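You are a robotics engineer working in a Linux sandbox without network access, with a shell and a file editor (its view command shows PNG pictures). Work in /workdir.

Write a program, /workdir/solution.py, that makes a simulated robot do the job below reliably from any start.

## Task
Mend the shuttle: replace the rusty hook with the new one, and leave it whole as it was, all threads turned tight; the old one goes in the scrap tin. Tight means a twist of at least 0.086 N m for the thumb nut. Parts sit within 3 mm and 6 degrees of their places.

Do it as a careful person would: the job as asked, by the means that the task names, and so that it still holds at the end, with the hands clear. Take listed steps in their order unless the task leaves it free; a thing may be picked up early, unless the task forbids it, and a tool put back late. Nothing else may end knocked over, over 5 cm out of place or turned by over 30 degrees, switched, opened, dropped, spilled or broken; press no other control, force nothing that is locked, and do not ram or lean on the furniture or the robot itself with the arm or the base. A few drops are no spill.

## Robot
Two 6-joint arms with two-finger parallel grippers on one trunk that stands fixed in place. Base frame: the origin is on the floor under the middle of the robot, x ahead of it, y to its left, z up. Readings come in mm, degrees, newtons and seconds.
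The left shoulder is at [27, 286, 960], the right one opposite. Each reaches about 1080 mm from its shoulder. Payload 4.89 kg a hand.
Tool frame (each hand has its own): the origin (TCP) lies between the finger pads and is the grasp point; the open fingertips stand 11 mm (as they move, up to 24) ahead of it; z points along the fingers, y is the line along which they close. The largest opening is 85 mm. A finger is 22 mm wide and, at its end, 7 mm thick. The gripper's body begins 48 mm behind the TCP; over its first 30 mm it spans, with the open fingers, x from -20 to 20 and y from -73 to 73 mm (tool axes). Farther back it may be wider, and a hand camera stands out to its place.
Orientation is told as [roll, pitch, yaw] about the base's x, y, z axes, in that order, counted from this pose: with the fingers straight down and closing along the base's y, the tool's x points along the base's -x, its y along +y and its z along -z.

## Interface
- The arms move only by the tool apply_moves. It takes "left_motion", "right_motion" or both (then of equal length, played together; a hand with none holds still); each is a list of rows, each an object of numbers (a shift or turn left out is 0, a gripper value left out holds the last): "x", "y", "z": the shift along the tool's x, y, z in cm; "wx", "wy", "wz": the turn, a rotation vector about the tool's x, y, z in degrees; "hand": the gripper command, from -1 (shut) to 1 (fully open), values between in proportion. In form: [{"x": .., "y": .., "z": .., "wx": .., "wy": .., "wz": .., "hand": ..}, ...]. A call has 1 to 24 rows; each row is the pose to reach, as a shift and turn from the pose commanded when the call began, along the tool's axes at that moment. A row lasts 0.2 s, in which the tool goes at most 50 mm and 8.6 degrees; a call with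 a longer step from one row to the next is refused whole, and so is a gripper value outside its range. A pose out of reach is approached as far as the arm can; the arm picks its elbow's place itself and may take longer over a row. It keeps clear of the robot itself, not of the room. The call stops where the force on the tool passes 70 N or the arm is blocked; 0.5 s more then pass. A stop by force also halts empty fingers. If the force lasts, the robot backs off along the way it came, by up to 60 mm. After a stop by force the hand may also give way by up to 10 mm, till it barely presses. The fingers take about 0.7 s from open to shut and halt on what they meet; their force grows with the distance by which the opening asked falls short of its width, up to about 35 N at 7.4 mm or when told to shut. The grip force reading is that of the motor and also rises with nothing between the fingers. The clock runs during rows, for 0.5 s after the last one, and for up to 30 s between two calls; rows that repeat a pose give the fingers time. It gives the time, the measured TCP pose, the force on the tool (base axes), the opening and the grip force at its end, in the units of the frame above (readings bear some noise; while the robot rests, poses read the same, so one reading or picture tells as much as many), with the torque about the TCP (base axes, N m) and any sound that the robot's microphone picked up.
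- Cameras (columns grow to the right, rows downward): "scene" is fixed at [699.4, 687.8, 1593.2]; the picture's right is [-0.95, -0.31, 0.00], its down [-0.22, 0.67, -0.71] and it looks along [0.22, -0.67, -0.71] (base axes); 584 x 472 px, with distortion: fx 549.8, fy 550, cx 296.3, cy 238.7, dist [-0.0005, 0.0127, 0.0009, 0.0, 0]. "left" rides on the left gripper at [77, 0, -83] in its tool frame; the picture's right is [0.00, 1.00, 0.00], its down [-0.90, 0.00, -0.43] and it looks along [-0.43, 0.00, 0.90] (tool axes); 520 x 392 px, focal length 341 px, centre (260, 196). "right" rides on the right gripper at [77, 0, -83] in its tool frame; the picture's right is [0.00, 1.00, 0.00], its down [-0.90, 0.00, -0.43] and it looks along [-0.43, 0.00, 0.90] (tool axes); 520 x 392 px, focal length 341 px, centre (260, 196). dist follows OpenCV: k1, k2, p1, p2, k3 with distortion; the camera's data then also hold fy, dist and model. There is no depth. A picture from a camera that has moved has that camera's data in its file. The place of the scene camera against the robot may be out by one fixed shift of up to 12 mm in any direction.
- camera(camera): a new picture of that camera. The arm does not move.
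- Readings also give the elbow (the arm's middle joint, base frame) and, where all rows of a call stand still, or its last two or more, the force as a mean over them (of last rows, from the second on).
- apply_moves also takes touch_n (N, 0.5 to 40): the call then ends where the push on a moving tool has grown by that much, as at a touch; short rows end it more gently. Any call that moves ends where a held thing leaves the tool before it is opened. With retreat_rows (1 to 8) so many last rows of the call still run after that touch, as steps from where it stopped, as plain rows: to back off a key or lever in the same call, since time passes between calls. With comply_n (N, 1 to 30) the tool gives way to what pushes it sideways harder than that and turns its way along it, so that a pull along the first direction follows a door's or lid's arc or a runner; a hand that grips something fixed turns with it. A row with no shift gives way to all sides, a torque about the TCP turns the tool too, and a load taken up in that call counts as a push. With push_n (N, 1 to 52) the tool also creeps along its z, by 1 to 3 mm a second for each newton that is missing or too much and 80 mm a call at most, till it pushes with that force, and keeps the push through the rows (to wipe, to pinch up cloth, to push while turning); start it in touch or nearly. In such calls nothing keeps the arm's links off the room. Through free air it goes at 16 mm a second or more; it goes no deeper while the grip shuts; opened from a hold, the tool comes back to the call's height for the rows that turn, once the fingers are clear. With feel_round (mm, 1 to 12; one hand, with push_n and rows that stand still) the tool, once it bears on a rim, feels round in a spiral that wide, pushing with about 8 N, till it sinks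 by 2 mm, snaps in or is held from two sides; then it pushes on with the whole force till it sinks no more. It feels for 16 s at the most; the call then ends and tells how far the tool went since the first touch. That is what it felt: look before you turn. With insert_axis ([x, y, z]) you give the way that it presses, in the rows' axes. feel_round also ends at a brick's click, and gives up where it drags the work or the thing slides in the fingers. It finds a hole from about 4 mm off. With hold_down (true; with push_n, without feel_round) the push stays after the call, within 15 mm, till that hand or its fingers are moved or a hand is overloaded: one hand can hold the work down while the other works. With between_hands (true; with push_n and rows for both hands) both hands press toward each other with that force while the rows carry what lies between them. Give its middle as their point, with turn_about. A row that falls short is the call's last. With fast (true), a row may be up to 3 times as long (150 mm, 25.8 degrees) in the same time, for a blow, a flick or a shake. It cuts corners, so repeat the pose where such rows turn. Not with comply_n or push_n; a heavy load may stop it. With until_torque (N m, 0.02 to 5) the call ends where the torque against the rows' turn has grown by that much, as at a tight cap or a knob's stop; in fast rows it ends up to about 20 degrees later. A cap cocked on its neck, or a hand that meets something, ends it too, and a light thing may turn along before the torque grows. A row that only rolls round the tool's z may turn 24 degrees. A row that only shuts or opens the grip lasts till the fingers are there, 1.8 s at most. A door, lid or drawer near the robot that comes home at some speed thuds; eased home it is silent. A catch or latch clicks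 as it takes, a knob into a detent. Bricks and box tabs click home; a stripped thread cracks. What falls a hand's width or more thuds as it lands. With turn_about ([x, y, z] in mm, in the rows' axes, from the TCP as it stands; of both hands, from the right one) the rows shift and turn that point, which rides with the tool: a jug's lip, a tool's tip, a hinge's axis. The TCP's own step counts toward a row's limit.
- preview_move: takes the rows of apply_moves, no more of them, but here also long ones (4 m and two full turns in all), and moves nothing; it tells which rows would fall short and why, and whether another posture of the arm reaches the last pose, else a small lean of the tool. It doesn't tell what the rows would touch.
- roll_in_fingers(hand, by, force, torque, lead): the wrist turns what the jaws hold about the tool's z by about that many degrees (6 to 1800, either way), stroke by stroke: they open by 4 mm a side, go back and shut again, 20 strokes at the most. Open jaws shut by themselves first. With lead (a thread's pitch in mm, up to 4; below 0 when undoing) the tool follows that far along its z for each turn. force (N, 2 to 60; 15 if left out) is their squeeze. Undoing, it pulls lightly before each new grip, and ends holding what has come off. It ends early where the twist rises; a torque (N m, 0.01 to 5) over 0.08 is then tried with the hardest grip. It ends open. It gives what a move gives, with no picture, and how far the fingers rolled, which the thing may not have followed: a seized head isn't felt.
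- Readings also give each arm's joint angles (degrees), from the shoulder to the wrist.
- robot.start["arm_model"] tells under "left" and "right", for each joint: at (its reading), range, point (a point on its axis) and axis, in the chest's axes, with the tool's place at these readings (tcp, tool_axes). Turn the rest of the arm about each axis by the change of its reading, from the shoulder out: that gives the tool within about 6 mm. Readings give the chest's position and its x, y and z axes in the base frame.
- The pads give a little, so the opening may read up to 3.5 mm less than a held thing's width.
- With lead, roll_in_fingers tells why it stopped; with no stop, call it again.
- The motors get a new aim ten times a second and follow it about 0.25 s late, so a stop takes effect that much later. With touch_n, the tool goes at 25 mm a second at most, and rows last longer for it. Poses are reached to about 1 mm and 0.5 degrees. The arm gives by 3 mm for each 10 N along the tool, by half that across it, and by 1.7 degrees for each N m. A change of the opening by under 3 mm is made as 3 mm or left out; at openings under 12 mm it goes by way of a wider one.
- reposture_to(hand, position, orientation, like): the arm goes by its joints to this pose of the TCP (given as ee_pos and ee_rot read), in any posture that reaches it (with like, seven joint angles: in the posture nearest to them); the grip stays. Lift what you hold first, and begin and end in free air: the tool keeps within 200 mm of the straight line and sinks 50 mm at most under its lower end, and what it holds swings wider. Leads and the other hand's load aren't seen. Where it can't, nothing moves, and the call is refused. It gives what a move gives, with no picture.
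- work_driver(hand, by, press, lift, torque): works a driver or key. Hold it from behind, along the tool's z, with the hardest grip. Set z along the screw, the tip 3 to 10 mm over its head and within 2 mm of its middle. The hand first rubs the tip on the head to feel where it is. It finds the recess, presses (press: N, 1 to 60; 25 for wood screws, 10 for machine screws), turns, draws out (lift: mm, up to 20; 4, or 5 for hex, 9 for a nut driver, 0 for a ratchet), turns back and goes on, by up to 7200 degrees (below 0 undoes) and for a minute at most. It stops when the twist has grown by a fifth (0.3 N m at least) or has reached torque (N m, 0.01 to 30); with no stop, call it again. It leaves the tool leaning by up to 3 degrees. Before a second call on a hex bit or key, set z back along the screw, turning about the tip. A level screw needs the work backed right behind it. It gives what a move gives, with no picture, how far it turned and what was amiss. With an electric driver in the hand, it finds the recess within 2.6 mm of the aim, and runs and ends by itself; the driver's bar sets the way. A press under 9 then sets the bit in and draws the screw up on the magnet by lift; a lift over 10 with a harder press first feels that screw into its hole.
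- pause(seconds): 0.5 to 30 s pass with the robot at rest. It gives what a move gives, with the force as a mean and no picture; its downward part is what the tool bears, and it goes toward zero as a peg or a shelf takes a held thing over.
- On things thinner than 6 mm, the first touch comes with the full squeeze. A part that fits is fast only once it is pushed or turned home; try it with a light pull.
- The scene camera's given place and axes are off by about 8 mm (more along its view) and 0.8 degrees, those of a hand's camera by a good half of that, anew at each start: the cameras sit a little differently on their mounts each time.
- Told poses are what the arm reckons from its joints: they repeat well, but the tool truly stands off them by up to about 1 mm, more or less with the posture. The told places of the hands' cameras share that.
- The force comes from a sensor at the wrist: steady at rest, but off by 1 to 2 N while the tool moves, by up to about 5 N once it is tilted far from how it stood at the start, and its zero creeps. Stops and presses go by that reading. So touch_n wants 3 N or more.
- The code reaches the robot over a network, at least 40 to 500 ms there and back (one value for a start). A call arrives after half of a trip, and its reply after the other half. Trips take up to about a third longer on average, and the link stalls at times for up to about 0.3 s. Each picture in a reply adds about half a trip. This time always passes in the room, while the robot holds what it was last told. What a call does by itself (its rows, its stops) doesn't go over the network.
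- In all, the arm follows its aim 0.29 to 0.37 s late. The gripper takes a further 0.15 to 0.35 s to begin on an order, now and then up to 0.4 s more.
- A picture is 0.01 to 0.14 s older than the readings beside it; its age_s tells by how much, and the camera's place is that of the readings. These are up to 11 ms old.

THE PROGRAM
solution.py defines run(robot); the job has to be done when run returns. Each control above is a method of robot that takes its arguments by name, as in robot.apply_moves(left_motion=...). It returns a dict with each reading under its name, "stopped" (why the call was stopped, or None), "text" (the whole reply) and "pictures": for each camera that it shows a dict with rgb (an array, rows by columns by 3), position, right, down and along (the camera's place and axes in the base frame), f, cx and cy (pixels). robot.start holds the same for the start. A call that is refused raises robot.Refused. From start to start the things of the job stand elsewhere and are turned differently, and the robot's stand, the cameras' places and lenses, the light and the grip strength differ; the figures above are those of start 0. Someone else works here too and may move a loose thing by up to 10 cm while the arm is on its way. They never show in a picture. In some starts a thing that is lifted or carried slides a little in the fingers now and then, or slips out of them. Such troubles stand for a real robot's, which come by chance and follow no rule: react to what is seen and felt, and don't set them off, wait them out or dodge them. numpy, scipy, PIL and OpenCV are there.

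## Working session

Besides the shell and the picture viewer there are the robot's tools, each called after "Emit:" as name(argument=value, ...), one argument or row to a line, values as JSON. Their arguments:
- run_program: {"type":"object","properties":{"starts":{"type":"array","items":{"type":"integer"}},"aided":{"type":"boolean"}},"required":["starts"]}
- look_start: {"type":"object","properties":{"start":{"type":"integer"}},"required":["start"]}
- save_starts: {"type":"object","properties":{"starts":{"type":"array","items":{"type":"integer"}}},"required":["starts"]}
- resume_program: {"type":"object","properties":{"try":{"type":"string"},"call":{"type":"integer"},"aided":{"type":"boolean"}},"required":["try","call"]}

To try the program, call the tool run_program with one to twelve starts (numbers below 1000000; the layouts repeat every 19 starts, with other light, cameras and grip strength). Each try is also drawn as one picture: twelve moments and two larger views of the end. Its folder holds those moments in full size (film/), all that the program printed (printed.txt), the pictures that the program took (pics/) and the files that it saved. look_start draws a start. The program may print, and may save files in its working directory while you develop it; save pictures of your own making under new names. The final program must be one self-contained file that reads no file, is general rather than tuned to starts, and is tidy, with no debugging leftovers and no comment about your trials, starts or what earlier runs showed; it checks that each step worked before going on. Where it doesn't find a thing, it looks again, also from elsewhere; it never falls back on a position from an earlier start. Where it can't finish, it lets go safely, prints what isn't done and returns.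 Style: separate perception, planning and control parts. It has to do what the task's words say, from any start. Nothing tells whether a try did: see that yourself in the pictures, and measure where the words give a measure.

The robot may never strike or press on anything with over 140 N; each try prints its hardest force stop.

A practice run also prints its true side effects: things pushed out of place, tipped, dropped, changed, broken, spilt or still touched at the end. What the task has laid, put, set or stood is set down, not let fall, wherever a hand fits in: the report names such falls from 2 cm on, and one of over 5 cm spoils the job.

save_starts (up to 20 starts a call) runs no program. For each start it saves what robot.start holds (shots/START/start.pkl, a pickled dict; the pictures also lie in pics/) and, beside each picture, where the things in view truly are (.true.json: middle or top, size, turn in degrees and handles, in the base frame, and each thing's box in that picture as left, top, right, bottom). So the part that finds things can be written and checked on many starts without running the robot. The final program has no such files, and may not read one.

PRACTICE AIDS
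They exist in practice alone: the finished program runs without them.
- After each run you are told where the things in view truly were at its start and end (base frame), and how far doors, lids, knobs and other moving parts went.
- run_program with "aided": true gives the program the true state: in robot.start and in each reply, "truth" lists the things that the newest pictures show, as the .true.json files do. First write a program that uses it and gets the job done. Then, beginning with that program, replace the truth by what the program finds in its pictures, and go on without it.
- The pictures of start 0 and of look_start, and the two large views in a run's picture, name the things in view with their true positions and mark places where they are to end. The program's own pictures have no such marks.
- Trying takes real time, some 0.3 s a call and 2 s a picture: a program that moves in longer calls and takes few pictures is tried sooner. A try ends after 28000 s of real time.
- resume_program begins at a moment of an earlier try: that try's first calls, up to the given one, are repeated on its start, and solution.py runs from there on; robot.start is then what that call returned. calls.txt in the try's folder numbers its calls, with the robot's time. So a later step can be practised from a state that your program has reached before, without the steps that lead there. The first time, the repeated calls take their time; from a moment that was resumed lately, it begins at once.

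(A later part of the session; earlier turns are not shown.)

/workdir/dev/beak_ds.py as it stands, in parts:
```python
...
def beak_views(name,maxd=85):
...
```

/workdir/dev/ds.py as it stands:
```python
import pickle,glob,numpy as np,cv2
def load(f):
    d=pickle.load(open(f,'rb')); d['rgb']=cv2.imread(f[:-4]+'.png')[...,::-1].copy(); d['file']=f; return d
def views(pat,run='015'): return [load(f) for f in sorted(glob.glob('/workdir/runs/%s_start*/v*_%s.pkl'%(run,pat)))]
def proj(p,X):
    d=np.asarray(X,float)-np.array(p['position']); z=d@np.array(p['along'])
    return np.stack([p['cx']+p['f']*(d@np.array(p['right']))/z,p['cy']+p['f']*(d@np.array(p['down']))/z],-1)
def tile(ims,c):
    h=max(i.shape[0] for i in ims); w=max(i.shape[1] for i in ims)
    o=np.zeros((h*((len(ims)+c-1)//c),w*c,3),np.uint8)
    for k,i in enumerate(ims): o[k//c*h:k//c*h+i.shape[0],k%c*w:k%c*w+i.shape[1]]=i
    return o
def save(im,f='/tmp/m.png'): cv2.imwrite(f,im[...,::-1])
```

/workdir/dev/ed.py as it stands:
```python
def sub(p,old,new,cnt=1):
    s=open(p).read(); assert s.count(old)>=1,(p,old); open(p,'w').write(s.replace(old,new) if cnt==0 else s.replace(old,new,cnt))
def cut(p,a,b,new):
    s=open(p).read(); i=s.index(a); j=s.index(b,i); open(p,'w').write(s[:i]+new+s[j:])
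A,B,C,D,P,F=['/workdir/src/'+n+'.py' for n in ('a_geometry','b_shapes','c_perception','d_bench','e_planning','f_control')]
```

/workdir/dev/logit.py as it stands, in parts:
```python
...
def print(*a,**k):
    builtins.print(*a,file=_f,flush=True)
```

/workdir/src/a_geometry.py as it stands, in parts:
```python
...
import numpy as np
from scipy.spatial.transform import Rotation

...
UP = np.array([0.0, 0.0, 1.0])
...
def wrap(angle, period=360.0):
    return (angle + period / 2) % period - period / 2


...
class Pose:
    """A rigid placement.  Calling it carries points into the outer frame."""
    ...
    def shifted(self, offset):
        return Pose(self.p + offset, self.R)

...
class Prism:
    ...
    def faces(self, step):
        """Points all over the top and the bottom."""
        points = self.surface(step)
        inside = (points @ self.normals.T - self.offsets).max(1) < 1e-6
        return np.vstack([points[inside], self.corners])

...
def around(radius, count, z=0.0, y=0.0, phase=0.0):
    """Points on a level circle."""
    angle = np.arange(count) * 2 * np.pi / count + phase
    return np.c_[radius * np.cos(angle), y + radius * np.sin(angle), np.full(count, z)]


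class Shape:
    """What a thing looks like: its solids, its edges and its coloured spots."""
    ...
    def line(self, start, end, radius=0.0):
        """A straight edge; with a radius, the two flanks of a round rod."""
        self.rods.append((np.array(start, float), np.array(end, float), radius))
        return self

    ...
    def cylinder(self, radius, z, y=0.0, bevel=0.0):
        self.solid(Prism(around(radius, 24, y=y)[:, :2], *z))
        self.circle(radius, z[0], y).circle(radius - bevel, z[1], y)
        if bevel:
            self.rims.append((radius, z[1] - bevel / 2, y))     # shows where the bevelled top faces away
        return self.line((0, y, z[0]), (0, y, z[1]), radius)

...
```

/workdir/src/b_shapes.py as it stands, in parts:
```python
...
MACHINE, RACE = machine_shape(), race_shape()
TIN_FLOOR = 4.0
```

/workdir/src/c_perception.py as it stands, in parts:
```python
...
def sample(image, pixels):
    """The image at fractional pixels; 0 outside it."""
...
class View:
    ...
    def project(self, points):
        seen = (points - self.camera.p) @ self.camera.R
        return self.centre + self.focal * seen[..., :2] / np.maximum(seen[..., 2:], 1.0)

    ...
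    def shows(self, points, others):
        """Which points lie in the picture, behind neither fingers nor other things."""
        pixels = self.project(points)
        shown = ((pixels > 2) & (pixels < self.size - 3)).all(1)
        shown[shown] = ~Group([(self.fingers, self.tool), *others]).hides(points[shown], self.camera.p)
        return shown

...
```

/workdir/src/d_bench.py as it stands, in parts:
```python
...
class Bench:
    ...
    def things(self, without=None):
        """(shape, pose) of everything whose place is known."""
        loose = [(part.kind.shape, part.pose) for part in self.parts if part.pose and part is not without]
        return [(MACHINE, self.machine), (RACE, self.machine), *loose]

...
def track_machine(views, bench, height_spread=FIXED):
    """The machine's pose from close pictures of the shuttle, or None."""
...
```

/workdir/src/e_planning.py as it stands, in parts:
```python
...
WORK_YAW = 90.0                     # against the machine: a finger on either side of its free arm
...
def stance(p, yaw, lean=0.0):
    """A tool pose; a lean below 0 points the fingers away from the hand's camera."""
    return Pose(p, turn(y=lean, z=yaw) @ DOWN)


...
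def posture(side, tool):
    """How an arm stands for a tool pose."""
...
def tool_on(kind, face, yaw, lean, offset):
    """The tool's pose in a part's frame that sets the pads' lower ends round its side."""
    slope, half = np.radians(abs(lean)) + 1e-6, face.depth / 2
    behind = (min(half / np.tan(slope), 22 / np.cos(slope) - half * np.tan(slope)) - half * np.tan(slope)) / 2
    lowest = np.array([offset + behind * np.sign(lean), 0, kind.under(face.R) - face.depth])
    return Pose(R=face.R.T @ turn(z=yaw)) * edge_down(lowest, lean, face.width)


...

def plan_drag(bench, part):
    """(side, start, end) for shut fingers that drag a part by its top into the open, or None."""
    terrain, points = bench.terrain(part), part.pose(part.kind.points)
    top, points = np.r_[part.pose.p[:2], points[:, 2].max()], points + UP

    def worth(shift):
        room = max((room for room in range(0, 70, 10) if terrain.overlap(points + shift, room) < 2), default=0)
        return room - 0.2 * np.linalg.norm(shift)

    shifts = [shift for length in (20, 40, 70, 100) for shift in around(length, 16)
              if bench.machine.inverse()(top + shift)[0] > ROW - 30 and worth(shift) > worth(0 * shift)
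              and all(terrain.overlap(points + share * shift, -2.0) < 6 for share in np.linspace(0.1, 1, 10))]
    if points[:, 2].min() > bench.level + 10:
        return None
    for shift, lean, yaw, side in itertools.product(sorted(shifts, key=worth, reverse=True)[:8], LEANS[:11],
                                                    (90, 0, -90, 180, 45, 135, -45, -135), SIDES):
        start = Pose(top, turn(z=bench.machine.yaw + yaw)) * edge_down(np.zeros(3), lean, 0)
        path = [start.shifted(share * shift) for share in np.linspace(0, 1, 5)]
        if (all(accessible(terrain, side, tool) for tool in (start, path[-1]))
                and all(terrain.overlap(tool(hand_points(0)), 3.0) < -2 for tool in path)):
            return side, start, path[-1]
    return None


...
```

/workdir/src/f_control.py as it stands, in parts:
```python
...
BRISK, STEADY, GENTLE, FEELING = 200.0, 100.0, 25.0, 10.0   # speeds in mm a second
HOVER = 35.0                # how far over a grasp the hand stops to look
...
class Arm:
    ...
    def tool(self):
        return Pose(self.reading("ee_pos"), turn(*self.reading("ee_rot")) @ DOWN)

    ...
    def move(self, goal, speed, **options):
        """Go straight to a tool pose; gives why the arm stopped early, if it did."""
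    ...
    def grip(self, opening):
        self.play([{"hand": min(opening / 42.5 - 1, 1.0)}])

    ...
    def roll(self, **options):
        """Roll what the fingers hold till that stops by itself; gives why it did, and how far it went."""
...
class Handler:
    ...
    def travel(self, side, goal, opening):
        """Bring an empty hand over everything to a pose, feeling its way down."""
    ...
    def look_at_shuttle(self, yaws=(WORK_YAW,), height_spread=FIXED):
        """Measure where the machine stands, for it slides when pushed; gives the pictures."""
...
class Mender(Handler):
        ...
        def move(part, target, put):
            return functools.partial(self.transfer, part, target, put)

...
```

```bash
cd /workdir && cat src/f_control.py | sed -n 290,540p; cat /tmp/t5.py; cat dev/wrap.py; cat dev/inject.py
```

```text
            self.bench.place(part, None)
            raise Mishap("the fingers met something")
        place = (arm.tool.inverse() * grasp.tool)(grasp.hold.p)
        if part.seated and part.fastening == "thread":
            if "come off" not in arm.roll(by=-1800, lead=-0.8)[0]:
                raise Mishap("it hasn't come off its thread")
        else:
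            arm.grip(0)
        self.held = replace(grasp, hold=Pose(place * (1, 0, 1), grasp.hold.R))
        self.bench.place(part, None)
        self.check_grip()
        if arm.tool.gap(grasp.tool)[1] > 10:       # the wrist is wound up from unscrewing
            self.lift(arm.tool.p[2] + 14)
            arm.move(Pose(arm.tool.p, grasp.tool.R), BRISK)
            self.check_grip()

    def check_grip(self):
        self.held.part.last = self.arm.tool * self.held.hold
        if not -2.5 < self.arm.width - self.held.width < 3.5:
            self.held = None
            self.link.call("pause", seconds=1.5)
            raise Mishap("it isn't between the fingers")

    # ---- the loaded hand ----------------------------------------------------
    def aim(self, target):
        landing = target(self.bench, self.held)
        if not landing:
            raise Mishap("it can't be put down from this hold")
        return landing

    def carry(self, target):
        """Bring the load over its landing, and see how it sits in the fingers by then."""
        arm, held = self.arm, self.held
        route = plan_carry(self.bench, held, arm.tool, self.aim(target).tool)
        if not route:
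            raise Mishap("it can't be brought there")
        self.lift(route[0].p[2])
        for pose in route[1:]:
            if np.greater(arm.tool.gap(pose), 1.5).any():
                stopped = arm.move(pose, STEADY)
                self.check_grip()
                if stopped:
                    raise Mishap("the hand met something on its way")
        view = arm.look()
        hold = measure_hold(view, self.bench, held.part, held.hold)
        held.hold = hold or held.hold
        return view, hold is not None

    def lift(self, z):
        """Draw the load straight up; if it catches, give way to the side."""
        arm, pull = self.arm, 40 if self.held.part.fastening == "snap" else 15
        for options in ({"touch_n": pull}, {"touch_n": 30, "comply_n": 3}):
            risen = arm.rise(z - arm.tool.p[2], 0.8 * GENTLE, **options)
            self.check_grip()
            if risen:
                return
        raise Mishap("it is stuck")

    def let_go(self, pose):
        self.arm.grip(self.held.width + 12)
        self.bench.place(self.held.part, pose)
        self.held = None

    def set_down(self, target):
        """Stand the load in the row or in the tin."""
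        arm, bench, part = self.arm, self.bench, self.held.part
        view, _ = self.carry(target)
        if target is in_tin:
            bench.place(bench.tin, confirm(view, bench, bench.tin, reach=20))
            if not bench.tin.pose:
                raise Mishap("the tin isn't where it was")
        landing = self.aim(target)
        if np.hypot(*(landing.tool.p - arm.tool.p)[:2]) > 4 or arm.tool.gap(landing.tool)[1] > 8:
            self.carry(target)
            landing = self.aim(target)
        z = landing.tool.p[2]
        touched = arm.move(landing.tool.shifted(-6 * UP), FEELING, touch_n=4)
        self.check_grip()
        if arm.tool.p[2] > z + 3:
            arm.push(8, insert_axis=(-arm.tool.R[2]).tolist())
        if not touched or arm.tool.p[2] > z + 6:
            bench.unfit.append(landing.pose.p)
            raise Mishap("the place isn't free")
        self.let_go(landing.pose)
        arm.rise(HOVER)
        bench.place(part, confirm(arm.look(), bench, part, reach=12))
        if not part.pose:
            raise Mishap("it doesn't stand where it was put")

    def transfer(self, part, target, put):
        """Take a part and put it in its next place, mending whatever goes wrong on the way.
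        Where no one hold serves for both, the part is stood in the row and taken anew."""
        for _ in range(10):
            try:
                if self.held:
                    self.set_down(in_row)
                    if target is in_row:
                        return
                self.take(self.approach(part, target))
                if self.held.target is target:
                    return put(target)
            except Mishap as mishap:
                print(f"{part.name}: {mishap}")
                if not self.held and self.arm.width > 5:
                    self.arm.grip(self.arm.width + 8)
        raise Failure(f"the {part.name} couldn't be put in its place")


class Mender(Handler):
    """Takes the shuttle apart and builds it up again."""

    def fit(self, target):
        """Put the load in its seat and fasten it."""
        arm, bench, part = self.arm, self.bench, self.held.part
        for _ in range(2):
            if not self.carry(target)[1]:
                raise Mishap("it sits askew in the fingers")
            landing = self.aim(target)
            entry = bench.terrain().overlap(landing.pose(part.kind.points), 2.0)
            arm.move(landing.tool.shifted(UP * (entry + 2.5)), GENTLE, touch_n=5)
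            self.check_grip()
            self.shuttle_touched, self.link.heard = True, ""
            if self.sink(landing.tool):
                break
        else:
            raise Mishap("it doesn't go into its seat")
        resting = landing.pose
        if part.fastening == "thread":
            self.screw_on()
        else:
            self.let_go(resting)
        if part.fastening == "snap":
            self.press_home(part)
        bench.place(part, resting.shifted(-UP * part.proud))
        view, = self.look_at_shuttle()
        bench.place(part, confirm(view, bench, part))
        if not part.seated:
            raise Mishap("it isn't in its seat")

    def sink(self, tool):
        """Push the load down to that tool pose, feeling round for the way in if it stands on a rim."""
        arm = self.arm
        snug = 1.2 if self.held.part.fastening == "thread" else 2.2

        def settle():
            for _ in range(5):
                before = arm.tool.p[2]
                arm.push(5, rows=14, comply_n=2)
                self.check_grip()
                if before - arm.tool.p[2] < 1 or arm.tool.p[2] < tool.p[2] + 0.7:
                    break
            return arm.tool.p[2] - tool.p[2]

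        gap = settle()
        if gap < snug:
            return gap > -3.5
        held = "held from two sides" in arm.push(8, rows=2, feel_round=3)
        self.check_grip()
        return held and settle() < 3.2

    def screw_on(self):
        """Run the held nut down its stud and turn it tight."""
        self.held, rolled = None, 0.0
        for _ in range(3):
            stopped, angle = self.arm.roll(by=1800, lead=0.8, torque=0.12)
            rolled += angle
            if "twist" not in stopped:
                break
            if self.turn_tight() > 1.6 * TIGHT and rolled > RUN_DOWN:
                return
        raise Mishap("it doesn't turn tight")

    def turn_tight(self):
        """Turn the nut between the open fingers with the hardest grip; gives the greatest twist."""
        arm = self.arm
        opening = arm.width
        arm.move(stance(arm.tool.p, self.bench.machine.yaw + WORK_YAW), BRISK)
        arm.grip(0)
        zero, greatest = arm.reading("wrist_torque")[2], 0.0
        for _ in range(22):
            arm.play([{"wz": 4.0}])
            greatest = max(greatest, arm.reading("wrist_torque")[2] - zero)
            if greatest > 2 * TIGHT:
                break
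        arm.grip(opening + 2)
        return greatest

    def press_home(self, part):
        """Press on a part's top with shut fingers till it is heard to snap in."""
        arm = self.arm
        top = stance(part.pose.p + UP * (part.kind.height / 2 + fingertip(0)), self.bench.machine.yaw + WORK_YAW)
        arm.move(top.shifted(12 * UP), STEADY / 2)
        arm.grip(0)
        arm.move(top.shifted(-5 * UP), FEELING, touch_n=4)
        for force in (14, 21, 28, 34, 40):
            if "snap" not in self.link.heard:
                arm.push(force, rows=8)
        arm.grip(12)
        arm.rise(12)
        if "snap" not in self.link.heard:
            raise Mishap("it doesn't snap in")

    def steps(self):
        """The job, as (what is to be done, the call that does it)."""
        bench = self.bench

        def move(part, target, put):
            return functools.partial(self.transfer, part, target, put)

        yield "look over the table", self.survey
        for part in bench.keepers:
            yield f"take off the {part.name}", move(part, in_row, self.set_down)
            if part is bench.cover:
                yield "measure the open shuttle", lambda: self.look_at_shuttle((0, WORK_YAW), height_spread=2)
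        yield "put the rusty hook in the tin", move(bench.old_hook, in_tin, self.set_down)
        yield "look at the new hook", lambda: self.search(bench.new_hook)
        for part in (bench.new_hook, *reversed(bench.keepers)):
            yield f"fit the {part.name}", move(part, in_seat, self.fit)

    def stand_clear(self):
        """Set down whatever is still held, and take the hand away."""
        for _ in range(3):
            with contextlib.suppress(Mishap):
                if self.held:
                    self.set_down(in_row)
        if self.held:
            self.arm.move(self.arm.tool.shifted(-200 * UP), FEELING, touch_n=4)
            self.let_go(None)
        with contextlib.suppress(Mishap):
            self.travel(self.arm.side, REST[self.arm.side], 85)


def run(robot):
    mender = Mender(robot)
    steps = list(mender.steps())
    try:
        while steps:
            steps[0][1]()
            steps.pop(0)
        print("The shuttle is mended, and the rusty hook is in the tin.")
    except (Mishap, Failure, robot.Refused) as trouble:
        print(f"Stopped: {trouble}. Not done: {', '.join(name for name, _ in steps)}.")
    mender.stand_clear()
exec(open('/workdir/dev/beak_ds.py').read())
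from scipy.ndimage import gaussian_filter1d as G, uniform_filter1d as U
data=pickle.load(open('/tmp/beak.pkl','rb')); R=np.arange(12.5,20.01,0.25)
def feats(I,vis):
    band=(R>=14.5)&(R<=18)
    fine=G(I,1.0,axis=1,order=1,mode='wrap'); wide=G(I,5.0,axis=1,order=1,mode='wrap')
    step=np.sqrt(np.abs(fine-wide))
    rough=np.sqrt(np.abs(G(I,1.5,axis=0,order=2)))
    ok=vis[band]
    return (step[band]*ok).sum(0),(rough[band]*ok).sum(0),ok.sum(0).astype(float)
def est(items,w):
    s,r,n=[sum(x) for x in zip(*[feats(I,vis) for _,I,vis,_ in items])]
    step=(s+3*s.sum()/n.sum())/(n+3); step=step/np.median(step)
    m=r.sum()/n.sum(); r=(r+3*m)/(n+3)/m
    before=np.roll(U(r,131,mode='wrap'),70); near=np.roll(U(r,21,mode='wrap'),13)-np.roll(U(r,21,mode='wrap'),-13)
    sc=step+w[0]*before+w[1]*near
    k=sc.argmax(); far=np.abs(wrap(np.arange(360)-k))>12
    return wrap(k-60),sc[k]-sc[far].max()
import collections
groups=collections.defaultdict(list)
for it in data: groups[it[0].split('/')[3]].append(it)
for w in ((0,0),(2,0),(4,0),(2,1),(4,1),(3,2)):
    e=[est([it],w) for it in data if it[2].mean()>0.4]; print(w,sum(abs(x[0])<5 for x in e),len(e),[(int(x[0]),round(x[1],1)) for x in e if abs(x[0])>=5], np.mean([x[0] for x in e if abs(x[0])<5]).round(1),np.std([x[0] for x in e if abs(x[0])<5]).round(1))
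    print('    ',[(int(est(g,w)[0]),round(est(g,w)[1],1)) for g in groups.values()])


# ---- development wrapper ----
import pickle as _pk, time as _time, traceback as _tb
_f=open('log.txt','w'); np.set_printoptions(suppress=True,precision=1)
def _log(*a): print(*a,file=_f,flush=True)
_st={'n':0,'truth':[],'calls':0,'job':None}
def _ps(p): return 'None' if p is None else '%s y%.1f t%.0f'%(np.round(p.p,1),p.yaw,p.tilt)
_call=Link.call
def _call2(s,control,**k):
    r=_call(s,control,**k); _st['calls']+=1
    side=k.get('hand') or ('left' if 'left_motion' in k else 'right'); R=s.reply
    ex=[l[:100] for l in R['text'].split('\n') if not l.startswith(('time_s','left_','right_','chest','left joints','right joints','stops so far')) and 'changed by as much' not in l]
    opt={a:b for a,b in k.items() if 'motion' not in a and a!='hand'}
    _log('      c%d %.0f %s %s %s w%.1f F%s T%.2f'%(_st['calls'],R['time_s'],side[0],R[side+'_ee_pos'],R[side+'_ee_rot'],R[side+'_width'],R[side+'_ft_force'],R[side+'_wrist_torque'][2]),opt or '',ex or '')
    return r
Link.call=_call2
def _picture(s):
    r=s.link.robot.camera(camera=s.side); _st['calls']+=1; _st['n']+=1; pic=dict(r['pictures'][s.side]); rgb=pic.pop('rgb')
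    _st['truth']=r.get('truth',[]); j=_st['job']; b=j.bench
    st=dict(machine=(b.machine.p,b.machine.R),parts={p.name:(p.pose and (p.pose.p,p.pose.R),p.last and (p.last.p,p.last.R),p.seated) for p in b.parts},tall=[t.outline for t in b.tall],
            load=j.held and j.held.part.name,hold=j.held and (j.held.hold.p,j.held.hold.R),mount=(s.mount.p,s.mount.R),worker=b.worker)
    import sys; fr=sys._getframe(1); names=[]
    while fr:
        if fr.f_code.co_name in('calibrate','survey','look_at_shuttle','search','inspect','approach','carry','set_down','fit','align_beak'): names.append(fr.f_code.co_name)
        fr=fr.f_back
    tag={'calibrate':'cal'}.get(names[0],names[0]) if names else 'x'
    _pk.dump(dict(pic=pic,side=s.side,p=s.tool.p,rpy=s.reading('ee_rot'),w=s.width,truth=_st['truth'],tag=tag,t=s.link.reply['time_s'],state=st),open('v%03d_%s.pkl'%(_st['n'],tag),'wb'))
    cv2.imwrite('v%03d_%s.png'%(_st['n'],tag),rgb[...,::-1]); _log('    v%03d %s c%d'%(_st['n'],tag,_st['calls']))
    return r['pictures'][s.side]
Arm.picture=_picture
def _true(part,near):
    c=[t for t in _st['truth'] if (part.name.split()[-1] in t['name'] if 'hook' not in part.name else t['name']==part.name) and ('case' in t['name'])==('case' in part.name) and 'centre' in t]
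    if not c: return ''
    t=min(c,key=lambda t:np.linalg.norm(np.array(t['centre'])-near)); return '| true %s y%.0f t%s'%(t['centre'],wrap(t['yaw']+90),t.get('tilt'))
def _trace(name,fmt):
    f=globals()[name]
    def g(*a,**k):
        t=_time.process_time(); r=f(*a,**k); _log('   ',name,fmt(r,*a),'(%.1fs)'%(_time.process_time()-t)); return r
    globals()[name]=g
_trace('confirm',lambda r,v,b,p,*a:'%s %s sc %s %s'%(p.name,_ps(r),r and '%.2f'%rate([v],p.kind.shape,r,b.things(p)).score,_true(p,p.pose.p)))
_trace('leads',lambda r,v,b,p,*a:'%s %s %s'%(p.name,'; '.join('%s %.2f'%(_ps(s.pose),s.score) for s in r[:2]),_true(p,p.last.p)))
_trace('locate',lambda r,v,f,b,p,*a:'%s %s %s'%(p.name,_ps(r and r.pose),r and '%.2f'%r.score))
_trace('measure_hold',lambda r,v,b,p,h:'%s %s -> %s world %s %s'%(p.name,np.round(h.p,1),r and np.round(r.p,1),_ps(r and v.tool*r),_true(p,v.tool.p)))
_trace('track_machine',lambda r,*a:_ps(r)+str([(t['centre'],t['yaw']) for t in _st['truth'] if 'machine' in t['name']]))
_trace('find_machine',lambda r,*a:_ps(r))
_trace('plan_grasp',lambda r,b,p,*a:'%s %s'%(p.name,r and (r.side,np.round(r.tool.p,1),np.round(posture(r.side,r.tool).angles),r.opening)))
_transfer=Handler.transfer
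def _transfer2(s,part,landing,put): _log('== %s %s'%(part.name,landing.__name__)); return _transfer(s,part,landing,put)
Handler.transfer=_transfer2
_init=Handler.__init__
def _init2(s,robot): _init(s,robot); _st['job']=s
Handler.__init__=_init2
for _c in (Mishap,Failure):
    def _mk(c):
        def i(s,*a): Exception.__init__(s,*a); _log('!! %s %s'%(c.__name__,a))
        c.__init__=i
    _mk(_c)
_sink=Mender.sink
def _sink2(s,tool): _log('    sink to',_ps(tool)); r=_sink(s,tool); _log('    sunk',r,np.round(s.arm.tool.p-tool.p,1)); return r
Mender.sink=_sink2
_run=run
def run(robot):
    try: _run(robot)
    except Exception: _log(_tb.format_exc()); raise
    _log('END')


# ---- development: open the fingers on the way, to practise the recoveries ----
import random as _rnd
_inj={'armed':0,'gone':set(),'seen':[],'dropped':None,'rng':None}
_HAZ=1/14.
_play=Arm.play
def _play2(s,rows,**k):
    j=_st['job']
    if _inj['rng'] is None: _inj['rng']=_rnd.Random(str(s.link.robot.start['right_ee_pos'])+str(s.link.robot.start['pictures']['scene']['rgb'].sum()))
    if _inj['armed'] and j.held and not k.get('push_n') and 'x' in rows[0]:
        seat=j.bench.machine(j.held.part.seat.p)
        for i,r in enumerate(rows):
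            at=s.tool*Pose(np.array([r['x'],r['y'],r['z']])*10); c=at(j.held.hold.p)
            free=np.hypot(*(c-seat)[:2])>5 or c[2]>j.bench.level+122
            if c[2]>j.bench.level+60 and free and _inj['rng'].random()<_HAZ:
                rows=[dict(q) for q in rows[:i+3]]
                for q in rows[max(i-1,0):]: q['hand']=min((s.width+7)/42.5-1,1)
                _inj['armed']-=1; _inj['dropped']=j.held.part; _inj['seen']=[]
                _play(s,rows,**k); _log('>> DROP',j.held.part.name,'at',np.round(j.bench.machine.inverse()(s.tool(j.held.hold.p))))
                _play(s,[{'hand':min((s.width+7)/42.5-1,1)}]); _play(s,[{'hand':-1}]); j.check_grip(); return 'stopped: dropped'
    return _play(s,rows,**k)
Arm.play=_play2
_pic1=Arm.picture
def _pic2(s):
    r=_pic1(s); p=_inj['dropped']
    if p:
        c=[t for t in _st['truth'] if (p.name.split()[-1] in t['name'] if 'hook' not in p.name else t['name']==p.name) and ('case' in t['name'])==('case' in p.name) and 'centre' in t]
        c=[t for t in c if not any(o is not p and o.pose and 'nut' in o.name and 'nut' in p.name and np.linalg.norm(o.pose.p-t['centre'])<8 for o in _st['job'].bench.parts)]
        _inj['seen']+=c[:1]
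    return r
Arm.picture=_pic2
_search=Handler.search
def _search2(s,part):
    if part is not _inj['dropped']: return _search(s,part)
    n0=_st['n']; err=None
    try: _search(s,part)
    except Failure as e: err=e
    t=_inj['seen'][-1] if _inj['seen'] else None; _inj['dropped']=None
    ok=bool(t and part.pose and np.linalg.norm(part.pose.p-t['centre'])<3)
    _log('>> LANDED',part.name,t and (np.round(s.bench.machine.inverse()(t['centre'])),t['tilt']),'found',ok,_ps(part.pose),'views',n0+1,_st['n'])
    if t and not ok:
        n0=_st['n']
        for vp in itertools.islice(viewpoints(s.bench,s.arm.side,np.array(t['centre']),80),3):
            try: s.look_from(*vp)
            except Mishap: pass
        _log('>> EXTRA',part.name,t['centre'],t['tilt'],'views',n0+1,_st['n'])
    if err: raise err
Handler.search=_search2
_transfer3=Handler.transfer
def _transfer4(s,part,target,put):
    if part.name in _inj['gone']: return
    _inj['armed']=1
    try: _transfer3(s,part,target,put); _log('>> DONE',part.name)
    except Failure as e:
        _log('>> LOST',part.name,e); _inj['armed']=0
        if s.held: s.arm.move(s.arm.tool.shifted(-200*UP),GENTLE,touch_n=4); s.let_go(None)
        _inj['gone'].add(part.name); s.bench.parts.remove(part); part.seated=False
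        for thing in s.bench.parts:
            if not thing.pose: _inj['gone'].add(thing.name)
        s.bench.parts[:]=[t for t in s.bench.parts if t.pose]
Handler.transfer=_transfer4
```

```bash
cd /workdir && cat dev/beak_ds.py dev/lib.py dev/build.sh; ls /tmp/t*.py; grep -l "beak.pkl" /tmp/*.py; python - <<'E'
import pickle
d=pickle.load(open('/tmp/beak.pkl','rb'))
for x in d: print(x[0],x[2].mean().round(2),x[3])
E
```

```text
exec(open('/workdir/dev/t_loc.py').read().split("if __name__")[0])
def beak_views(name,maxd=85):
    out=[]
    for f in sorted(glob.glob('/workdir/runs/0[12][0-9]_start*/v*.pkl')):
        if not any(t in f for t in ('approach','look_at','inspect','set_down','beak')): continue
        d=load(f)
        if 'state' not in d: continue
        t=[t for t in d['truth'] if t['name']==name]
        if not t: continue
        t=t[0]; dist=np.linalg.norm(np.array(t['centre'])-d['p'])
        if dist<maxd and t['tilt']<3:
            try: b,v=state(d)
            except Exception as e: continue
            if t['centre'][2]>800 and any(np.linalg.norm(np.array(o['centre'][:2])-t['centre'][:2])<45 and o['centre'][2]>800 for o in d['truth'] if o['name'] in('race ring','wound bobbin','bobbin case','shuttle cover')): continue
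            s=best_fit(v,(b.new_hook if 'new' in name else b.old_hook).kind.shape,[Pose(np.array(t['centre'])+[0,0,0.5])],[(RACE,b.machine)],2,(2,2,FIXED,FIXED,FIXED,FIXED))
            if s.edges>0.5: out.append((d,v,Pose(s.pose.p,turn(z=t['yaw']+90)),b))
    return out
import sys,glob,os; sys.path.insert(0,'/workdir/dev')
from ds import load,views as dsviews,tile,save
import pickle
for _f in sorted(glob.glob('/workdir/src/[a-z]_*.py')): exec(compile(open(_f).read(),_f,'exec'))
np.set_printoptions(suppress=True,precision=2,linewidth=170)
R0=np.diag([-1.,1,-1])
def pic(d): return dict(d['pic'],rgb=d['rgb'])
def toolpose(d): return Pose(d['p'],turn(*d['rpy'])@R0)
_m={}
def mount(run,side):
    f='/workdir/runs/%s/mount_%s.pkl'%(run,side)
    if (run,side) not in _m:
        if os.path.exists(f): _m[run,side]=Pose(*pickle.load(open(f,'rb')))
        else:
            ds=[d for d in map(load,sorted(glob.glob('/workdir/runs/%s/v*_cal.pkl'%run))) if d['side']==side]
            m=_m[run,side]=calibrate_mount([(pic(d),d['w']) for d in ds]); pickle.dump((m.p,m.R),open(f,'wb'))
    return _m[run,side]
def view(d,m=None): return View(pic(d),toolpose(d),d['w'],m or mount(d['file'].split('/')[3],d['side']))
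def get(run,pat): return [load(f) for f in sorted(glob.glob('/workdir/runs/%s/v*_%s.pkl'%(run,pat)))]
RUNS=[r.split('/')[-1] for r in sorted(glob.glob('/workdir/runs/01[45]_start*'))]
def tpose(t): return Pose(t['centre'],turn(z=t['yaw']+90))
def truth(d,name,near=None):
    c=[t for t in d['truth'] if name in t['name'] and 'centre' in t]; near=d['p'] if near is None else near
    return min(c,key=lambda t:np.linalg.norm(np.array(t['centre'][:2])-near[:2])) if c else None
def overlay(d,v,items,scale=3,box=None):
    box=box or (0,0,520,392); im=cv2.resize(d['rgb'][box[1]:box[3],box[0]:box[2]],None,fx=scale,fy=scale,interpolation=cv2.INTER_CUBIC)
    for k,(sh,po) in enumerate(items):
        pc=v.outline(sh,po,[it for j,it in enumerate(items) if j!=k],4)[0]
        for p in v.project(po(pc[:,0])):
            p=(p-box[:2]+0.5)*scale-0.5; cv2.circle(im,(int(p[0]*16),int(p[1]*16)),18,(0,255,0),-1,cv2.LINE_AA,4)
    return im
def around_px(v,p,h):
    u=v.project(np.array(p,float)).astype(int); u=np.clip(u,h,[520-h,392-h]); return (u[0]-h,u[1]-h,u[0]+h,u[1]+h)
def dm(m):
    return np.r_[m.p-CAMERA_MOUNT.p,Rotation.from_matrix(m.R@CAMERA_MOUNT.R.T).as_rotvec(degrees=True)]
K={'nut':(nut_kind(),'thumb nut'),'bobbin':(bobbin_kind(),'wound bobbin'),'case':(case_kind(),'bobbin case'),'new':(hook_kind('steel'),'new hook'),'old':(hook_kind('rust'),'rusty hook'),'ring':(ring_kind(),'race ring'),'cover':(cover_kind(),'shuttle cover')}
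def per_edge(v,sh,po,others=(),reach=2.5):
    out={}
    items=[('c',c) for c in sh.circles]+[('r',r) for r in sh.rods]
    for k,(t,e) in enumerate(items):
        s=Shape(sh.skin); s.solids=sh.solids; s.circles=[e] if t=='c' else []; s.rods=[e] if t=='r' else []
        eye=po.inverse()(v.camera.p); pc=s.edges(eye,3*v.mm_per_pixel(po.p)); pc=pc[v.shows(po(pc[:,0]),others)]
        if len(pc)<3: continue
        px,n=v.trace(po(pc)); q,st=v.snap(px,n,reach)
        if t=='c':
            c=np.array([0,e[2],e[1]]); d=unit(pc[:,0]-c); dr=((v.project(po(pc[:,0]+d*0.1))-px)*n).sum(1)/0.1; dz=((v.project(po(pc[:,0]+UP*0.1))-px)*n).sum(1)/0.1
            out['c r%.1f z%.1f y%.0f'%e]=np.c_[dr,dz,((q-px)*n).sum(1),st]
        else:
            d=pc[:,0]-(e[0]+e[1])/2 if e[2] and abs(e[0][0])+abs(e[1][0])==0 else pc[:,0].copy(); w=unit(e[1]-e[0]); d=d-np.outer(d@w,w); d[:,2]=0; d=unit(d)
            dr=((v.project(po(pc[:,0]+d*0.1))-px)*n).sum(1)/0.1; dz=((v.project(po(pc[:,0]+UP*0.1))-px)*n).sum(1)/0.1
            out['l %s %s'%(e[0],e[1])]=np.c_[dr,dz,((q-px)*n).sum(1),st]
    return out
def report(acc):
    for k,a in acc.items():
        a=np.concatenate(a); w=np.clip(a[:,3]/10,0,1); x=np.zeros(2)
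        for _ in range(8):
            W=w/(1+((a[:,2]-a[:,:2]@x)/0.5)**2); x=np.linalg.solve(a[:,:2].T@(a[:,:2]*W[:,None])+np.diag([1,len(a)*0.02]),a[:,:2].T@(W*a[:,2]))
        print('    ',k,'n',len(a),'dr,dz',x,'str %.0f'%np.median(a[:,3]),'mad %.2f'%np.median(abs(a[:,2]-a[:,:2]@x)))
def bench_from(d,S=None):
    """bench from the truth in a dumped view"""
    b=Bench(); T=d['truth']
    m=[t for t in T if 'machine' in t['name']]
    b.machine=Pose(np.array(m[0]['centre'])-[69,-140,67],turn(z=m[0]['yaw']+90)) if m else Pose(S)
    nuts=list(b.nuts)
    for t in T:
        n=t['name']
        p={'shuttle cover':b.cover,'bobbin case':b.case,'wound bobbin':b.bobbin,'race ring':b.ring,'rusty hook':b.old_hook,'new hook':b.new_hook}.get(n)
        if n=='thumb nut': p=nuts.pop() if t['centre'][1]>b.machine.p[1] and len(nuts)>1 else nuts.pop(0)
        if n=='scrap tin': b.tin.pose=Pose(np.array(t['top'])+[0,0,7] if 'top' in t else t['centre'],turn(z=t['yaw']+90))
        if p:
            po=Pose(t['centre'],turn(x=180 if t['tilt']>170 else 0,z=t['yaw']+90))
            if p in (b.old_hook,b.new_hook): po.p[2]+=0.5
            b.place(p,po)
    return b
def runS(run): return np.array(truth(get(run,'surveyR')[0],'cover')['centre'])-[0,0,110]
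def part_of(b,kind,near):
    c={'cover':[b.cover],'case':[b.case],'bobbin':[b.bobbin],'ring':[b.ring],'old':[b.old_hook],'new':[b.new_hook],'nut':b.nuts}[kind]
    c=[p for p in c if p.pose]
    return min(c,key=lambda p:np.linalg.norm(p.pose.p[:2]-near[:2])) if c else None
def dump(run,n): return load(glob.glob('/workdir/runs/%s/v%03d_*.pkl'%(run,n))[0])
def state(d):
    """bench and view as the program had them"""
    s=d['state']; b=Bench(); b.machine=Pose(*s['machine']); b.worker=s['worker']
    b.parts=[p for p in b.parts if p.name in s['parts']]
    for p in b.parts:
        po,la,se=s['parts'][p.name]; p.pose=po and Pose(*po); p.last=la and Pose(*la); p.seated=se
    b.tall=[Prism(o,740,1010) for o in s['tall']]
    return b,view(d,Pose(*s['mount']))
def byname(b,n): return [p for p in b.parts if p.name==n][0]
#!/bin/bash
# build.sh [extra dev files...] ; with "clean" builds the final program
cd /workdir
if [ "$1" = clean ]; then cat src/[a-z]_*.py > solution.py; else cat src/[a-z]_*.py dev/wrap.py "$@" > solution.py; fi
python -m py_compile solution.py && wc -l solution.py
/tmp/t.py
/tmp/t2.py
/tmp/t3.py
/tmp/t4.py
/tmp/t5.py
/tmp/t4.py
/tmp/t5.py
/workdir/runs/018_start0/v039_approach.pkl 0.66 -17.07181964142835
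/workdir/runs/018_start0/v041_set_down.pkl 0.66 -17.341752304452655
/workdir/runs/018_start0/v042_approach.pkl 0.67 -17.099650932909057
/workdir/runs/018_start0/v044_look_at_shuttle.pkl 0.68 -17.19965093450402
/workdir/runs/018_start0/v046_approach.pkl 0.67 -17.300174533013802
/workdir/runs/018_start0/v048_approach.pkl 0.67 -17.39999999999999
/workdir/runs/018_start0/v050_approach.pkl 0.67 -17.19999999999999
/workdir/runs/018_start0/v052_approach.pkl 0.67 -17.09999999999998
/workdir/runs/018_start0/v054_look_at_shuttle.pkl 0.68 -19.099999999999994
/workdir/runs/018_start1/v044_approach.pkl 0.68 -113.0
/workdir/runs/018_start1/v046_look_at_shuttle.pkl 0.68 235.0038395040686
/workdir/runs/018_start15/v039_approach.pkl 0.85 157.4993950961982
/workdir/runs/018_start15/v041_set_down.pkl 0.81 161.35080280028205
/workdir/runs/018_start15/v042_approach.pkl 0.69 161.0
/workdir/runs/018_start15/v044_look_at_shuttle.pkl 0.69 161.10069813311856
/workdir/runs/018_start4/v049_approach.pkl 0.64 184.8006049038018
/workdir/runs/018_start4/v051_set_down.pkl 0.64 184.85090678571243
/workdir/runs/018_start4/v052_approach.pkl 0.69 184.89999999999998
/workdir/runs/018_start4/v054_look_at_shuttle.pkl 0.69 185.99965093450405
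/workdir/runs/020_start2/v056_approach.pkl 0.67 226.7996509329091
/workdir/runs/020_start2/v059_approach.pkl 0.67 -248.90034906549596
/workdir/runs/021_start12/v019_inspect.pkl 0.67 134.8
/workdir/runs/021_start12/v022_approach.pkl 0.72 -69.43512125700519
/workdir/runs/021_start12/v042_approach.pkl 0.34 103.00000000000003
/workdir/runs/021_start12/v080_approach.pkl 0.68 98.80000000000001
/workdir/runs/021_start12/v081_inspect.pkl 0.72 114.90017453301382
/workdir/runs/021_start12/v083_approach.pkl 0.68 106.0
/workdir/runs/021_start12/v085_look_at_shuttle.pkl 0.69 106.19965093450404
/workdir/runs/021_start12/v125_look_at_shuttle.pkl 0.69 106.2
/workdir/runs/021_start12/v128_look_at_shuttle.pkl 0.69 105.99965093290905
/workdir/runs/021_start13/v024_approach.pkl 0.35 227.5859098627833
/workdir/runs/021_start13/v035_approach.pkl 0.01 243.87135764945495
/workdir/runs/021_start13/v052_inspect.pkl 0.72 177.00000000000003
/workdir/runs/021_start13/v053_inspect.pkl 0.71 87.50052360329475
/workdir/runs/021_start13/v055_approach.pkl 0.67 267.00052359691483
/workdir/runs/021_start13/v056_inspect.pkl 0.71 -77.0
/workdir/runs/021_start13/v058_approach.pkl 0.67 -41.5
/workdir/runs/021_start13/v060_look_at_shuttle.pkl 0.68 -41.90034906549596
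/workdir/runs/021_start6/v033_approach.pkl 0.51 -17.748573246305924
/workdir/runs/021_start6/v047_inspect.pkl 0.67 -18.10034906709093
/workdir/runs/021_start6/v049_inspect.pkl 0.71 -197.9
/workdir/runs/021_start8/v069_approach.pkl 0.73 29.08608267604616
/workdir/runs/021_start8/v070_inspect.pkl 0.66 -68.94823599482008
/workdir/runs/021_start8/v071_inspect.pkl 0.65 -158.67378105734355
/workdir/runs/021_start8/v072_approach.pkl 0.73 21.085737092441633
/workdir/runs/021_start8/v073_inspect.pkl 0.69 18.100174533013814
```

```bash
cd /workdir && cat /tmp/t4.py | head -20
cat > /tmp/e1.py <<'E'
exec(open('/workdir/dev/ed.py').read())
sub(B,'''TIN_FLOOR = 4.0
''','''TIN_FLOOR = 4.0
BEAK_END, BEAK_LENGTH = 60, 131     # a hook's beak is a ribbed arc on its flange that ends at this angle
''')
open(D,'a').write('''
''') if False else None
s=open(D).read().rstrip('\n')
s+='''


def beak_yaw(views, bench, hook):
    """How far a seated hook is turned against the machine, by the ribs and the blunt end of its beak."""
    frame, radii = bench.machine * hook.seat, np.arange(12.5, 20.1, 0.25)
    points = np.stack([around(radius, 360, -3.0) for radius in radii])
    band, hub = (radii >= 14.5) & (radii <= 18), Shape(skin=-0.7).cylinder(12.0, (-3.5, 7.5))
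    sums = np.zeros((3, 360))
    for view in views:
        shade = sample(view.colour[..., 2], view.project(frame(points)))
        fine, wide = (gaussian_filter1d(shade, sigma, order=1, mode="wrap") for sigma in (1, 5))
        ribs = gaussian_filter1d(shade, 1.5, axis=0, order=2)
        shown = view.shows(frame(points[band].reshape(-1, 3)), [(hub, frame), *bench.things(hook)]).reshape(-1, 360)
        sums += (np.sqrt(np.abs([fine - wide, ribs, np.ones(shade.shape)]))[:, band] * shown).sum(1)
    steps, ribs = (sums[:2] / sums[:2].sum(1, keepdims=True) * sums[2].sum() + 3) / (sums[2] + 3)
    behind = np.roll(uniform_filter1d(ribs, BEAK_LENGTH, mode="wrap"), BEAK_LENGTH // 2 + 5)
    return wrap(np.argmax(steps / np.median(steps) + 4 * behind) + 1 - BEAK_END)

'''
open(D,'w').write(s)
sub(A,'''from scipy.spatial''','''from scipy.ndimage import gaussian_filter1d, uniform_filter1d
from scipy.spatial''')
sub(P,'''def plan_drag(''','''def plan_twist(bench, part, yaw):
    """The tool's poses before and after it turns a seated part back by the yaw that it has against the machine."""
    face, seat = part.kind.faces[0], bench.machine * part.seat
    straight = posture(bench.worker, stance(seat.p, 0)).heading - bench.machine.yaw
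    flat = min(face.flats, key=lambda flat: abs(wrap(flat + yaw / 2 - straight)))
    return [seat * tool_on(part.kind, face, flat + more, 0, 0) for more in (yaw, 0)]


def plan_drag(''')
sub(F,'''    def steps(self):''','''    def align_beak(self):
        """Turn the new hook in its seat till its beak lies where it belongs."""
        bench, hook = self.bench, self.bench.new_hook
        for _ in range(5):
            yaw = beak_yaw(self.look_at_shuttle((-WORK_YAW, 0, WORK_YAW)), bench, hook)
            if abs(yaw) <= 2:
                return
            start, end = plan_twist(bench, hook, yaw)
            with contextlib.suppress(Mishap):
                self.travel(bench.worker, start.shifted(UP * HOVER), round(hook.kind.width) + 12)
                self.travel(bench.worker, start, round(hook.kind.width) + 12)
                self.arm.grip(0)
                self.arm.move(Pose(self.arm.tool.p, end.R), STEADY, until_torque=0.5)
                self.arm.grip(hook.kind.width + 12)
        print("The new hook's beak may be out of line.")

    def steps(self):''')
sub(F,'''            yield f"fit the {part.name}", move(part, in_seat, self.fit)
''','''            yield f"fit the {part.name}", move(part, in_seat, self.fit)
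            if part is bench.new_hook:
                yield "line up the hook's beak", self.align_beak
''')
E
python /tmp/e1.py
cat > /tmp/t6.py <<'E'
exec(open('/workdir/dev/beak_ds.py').read())
import collections
g=collections.defaultdict(list)
for d,v,po,b in beak_views('new hook'):
    if po.p[2]>830: g[d['file'].split('/')[3]].append((d,v,po,b))
for k,it in g.items():
    out=[]
    for d,v,po,b in it:
        b.old_hook.pose=None
        for p in b.parts:
            if p.pose and np.linalg.norm(p.pose.p[:2]-po.p[:2])<45: p.pose=None
        m=track_machine([v],b); b.machine=m or b.machine
        out.append((d['tag'],round(float(wrap(beak_yaw([v],b,b.new_hook)+b.machine.yaw-po.yaw)),1),round(float(po.yaw))))
    print(k,out)
E
OMP_NUM_THREADS=1 python /tmp/t6.py
```

```text
exec(open('/workdir/dev/beak_ds.py').read())
V=beak_views('new hook',100)
hub=Shape(skin=-0.7).cylinder(12,(-3.5,7.5))
ims=[];data=[]
R=np.arange(12.5,20.01,0.25)
for d,v,po,b in V:
    g=np.stack([around(r,360,-3.0) for r in R]); pts=po(g.reshape(-1,3))
    vis=(~hub.hides(g.reshape(-1,3),po.inverse()(v.camera.p))&v.shows(pts,[(RACE,b.machine)] if False else [])).reshape(len(R),360)
    I=sample(v.colour[...,2].copy(),v.project(po(g)))
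    data.append((d['file'],I,vis,v.tool.yaw-po.yaw))
    im=np.clip((I-np.median(I))*200+128,0,255).astype(np.uint8); im=np.dstack([im]*3); im[~vis]=(60,0,0)
    im=np.roll(im,180,1)[::-1]; im=cv2.resize(im,None,fx=1.7,fy=2.2); cv2.putText(im,d['file'].split('/')[3][4:]+d['tag'][:4],(2,12),0,0.4,(255,255,0)); im[-2:]=0; im[:,-3:]=0; ims.append(im)
pickle.dump(data,open('/tmp/beak.pkl','wb')); print(len(V))
save(tile(ims[:48],3))Traceback (most recent call last):
  File "/tmp/t6.py", line 12, in <module>
    m=track_machine([v],b); b.machine=m or b.machine
  File "/workdir/src/d_bench.py", line 98, in track_machine
    shuttle, spread = bench.shuttle(), (4, 4, height_spread, FIXED, FIXED, 2)
                      ~~~~~~~~~~~~~^^
  File "/workdir/src/d_bench.py", line 60, in shuttle
    return Group([(RACE, Pose())] + [(part.kind.shape, back * part.pose) for part in self.parts if part.seated])
                                                       ~~~~~^~~~~~~~~~~
  File "/workdir/src/a_geometry.py", line 60, in __mul__
    return Pose(self(other.p), self.R @ other.R)
                     ^^^^^^^
AttributeError: 'NoneType' object has no attribute 'p'
```

```bash
cd /workdir && sed -i 's/b.old_hook.pose=None/b.place(b.old_hook,None)/; s/: p.pose=None/: b.place(p,None)/' /tmp/t6.py && OMP_NUM_THREADS=1 python /tmp/t6.py; grep -n "until_torque" -r runs/*/log.txt | head -3
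```

```text
018_start0 [('look_at_shuttle', -166.2, 107), ('approach', -166.2, 107), ('approach', -166.1, 107), ('approach', -166.2, 107), ('approach', -166.1, 107), ('look_at_shuttle', -168.1, 109)]
018_start1 [('look_at_shuttle', 85.9, -145)]
018_start15 [('look_at_shuttle', 12.0, -71)]
018_start4 [('look_at_shuttle', 37.0, -96)]
021_start12 [('look_at_shuttle', -43.0, -16), ('look_at_shuttle', -43.1, -16), ('look_at_shuttle', -43.1, -16)]
021_start13 [('look_at_shuttle', 169.1, 132)]/workdir/src/d_bench.py:267: RuntimeWarning: invalid value encountered in divide
  steps, ribs = (sums[:2] / sums[:2].sum(1, keepdims=True) * sums[2].sum() + 3) / (sums[2] + 3)
```

```bash
cd /workdir && sed -i 's/\[(hub, frame), \*bench.things(hook)\]).reshape(-1, 360)/[(hub, frame)]).reshape(-1, 360)/' src/d_bench.py && OMP_NUM_THREADS=1 python /tmp/t6.py
```

```text
018_start0 [('look_at_shuttle', 1.8, 107), ('approach', 1.8, 107), ('approach', 1.9, 107), ('approach', 1.8, 107), ('approach', 1.9, 107), ('look_at_shuttle', 0.9, 109)]
018_start1 [('look_at_shuttle', -0.1, -145)]
018_start15 [('look_at_shuttle', -1.0, -71)]
018_start4 [('look_at_shuttle', 2.0, -96)]
021_start12 [('look_at_shuttle', -3.0, -16), ('look_at_shuttle', -3.1, -16), ('look_at_shuttle', -3.1, -16)]
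021_start13 [('look_at_shuttle', 0.1, 132)]
```

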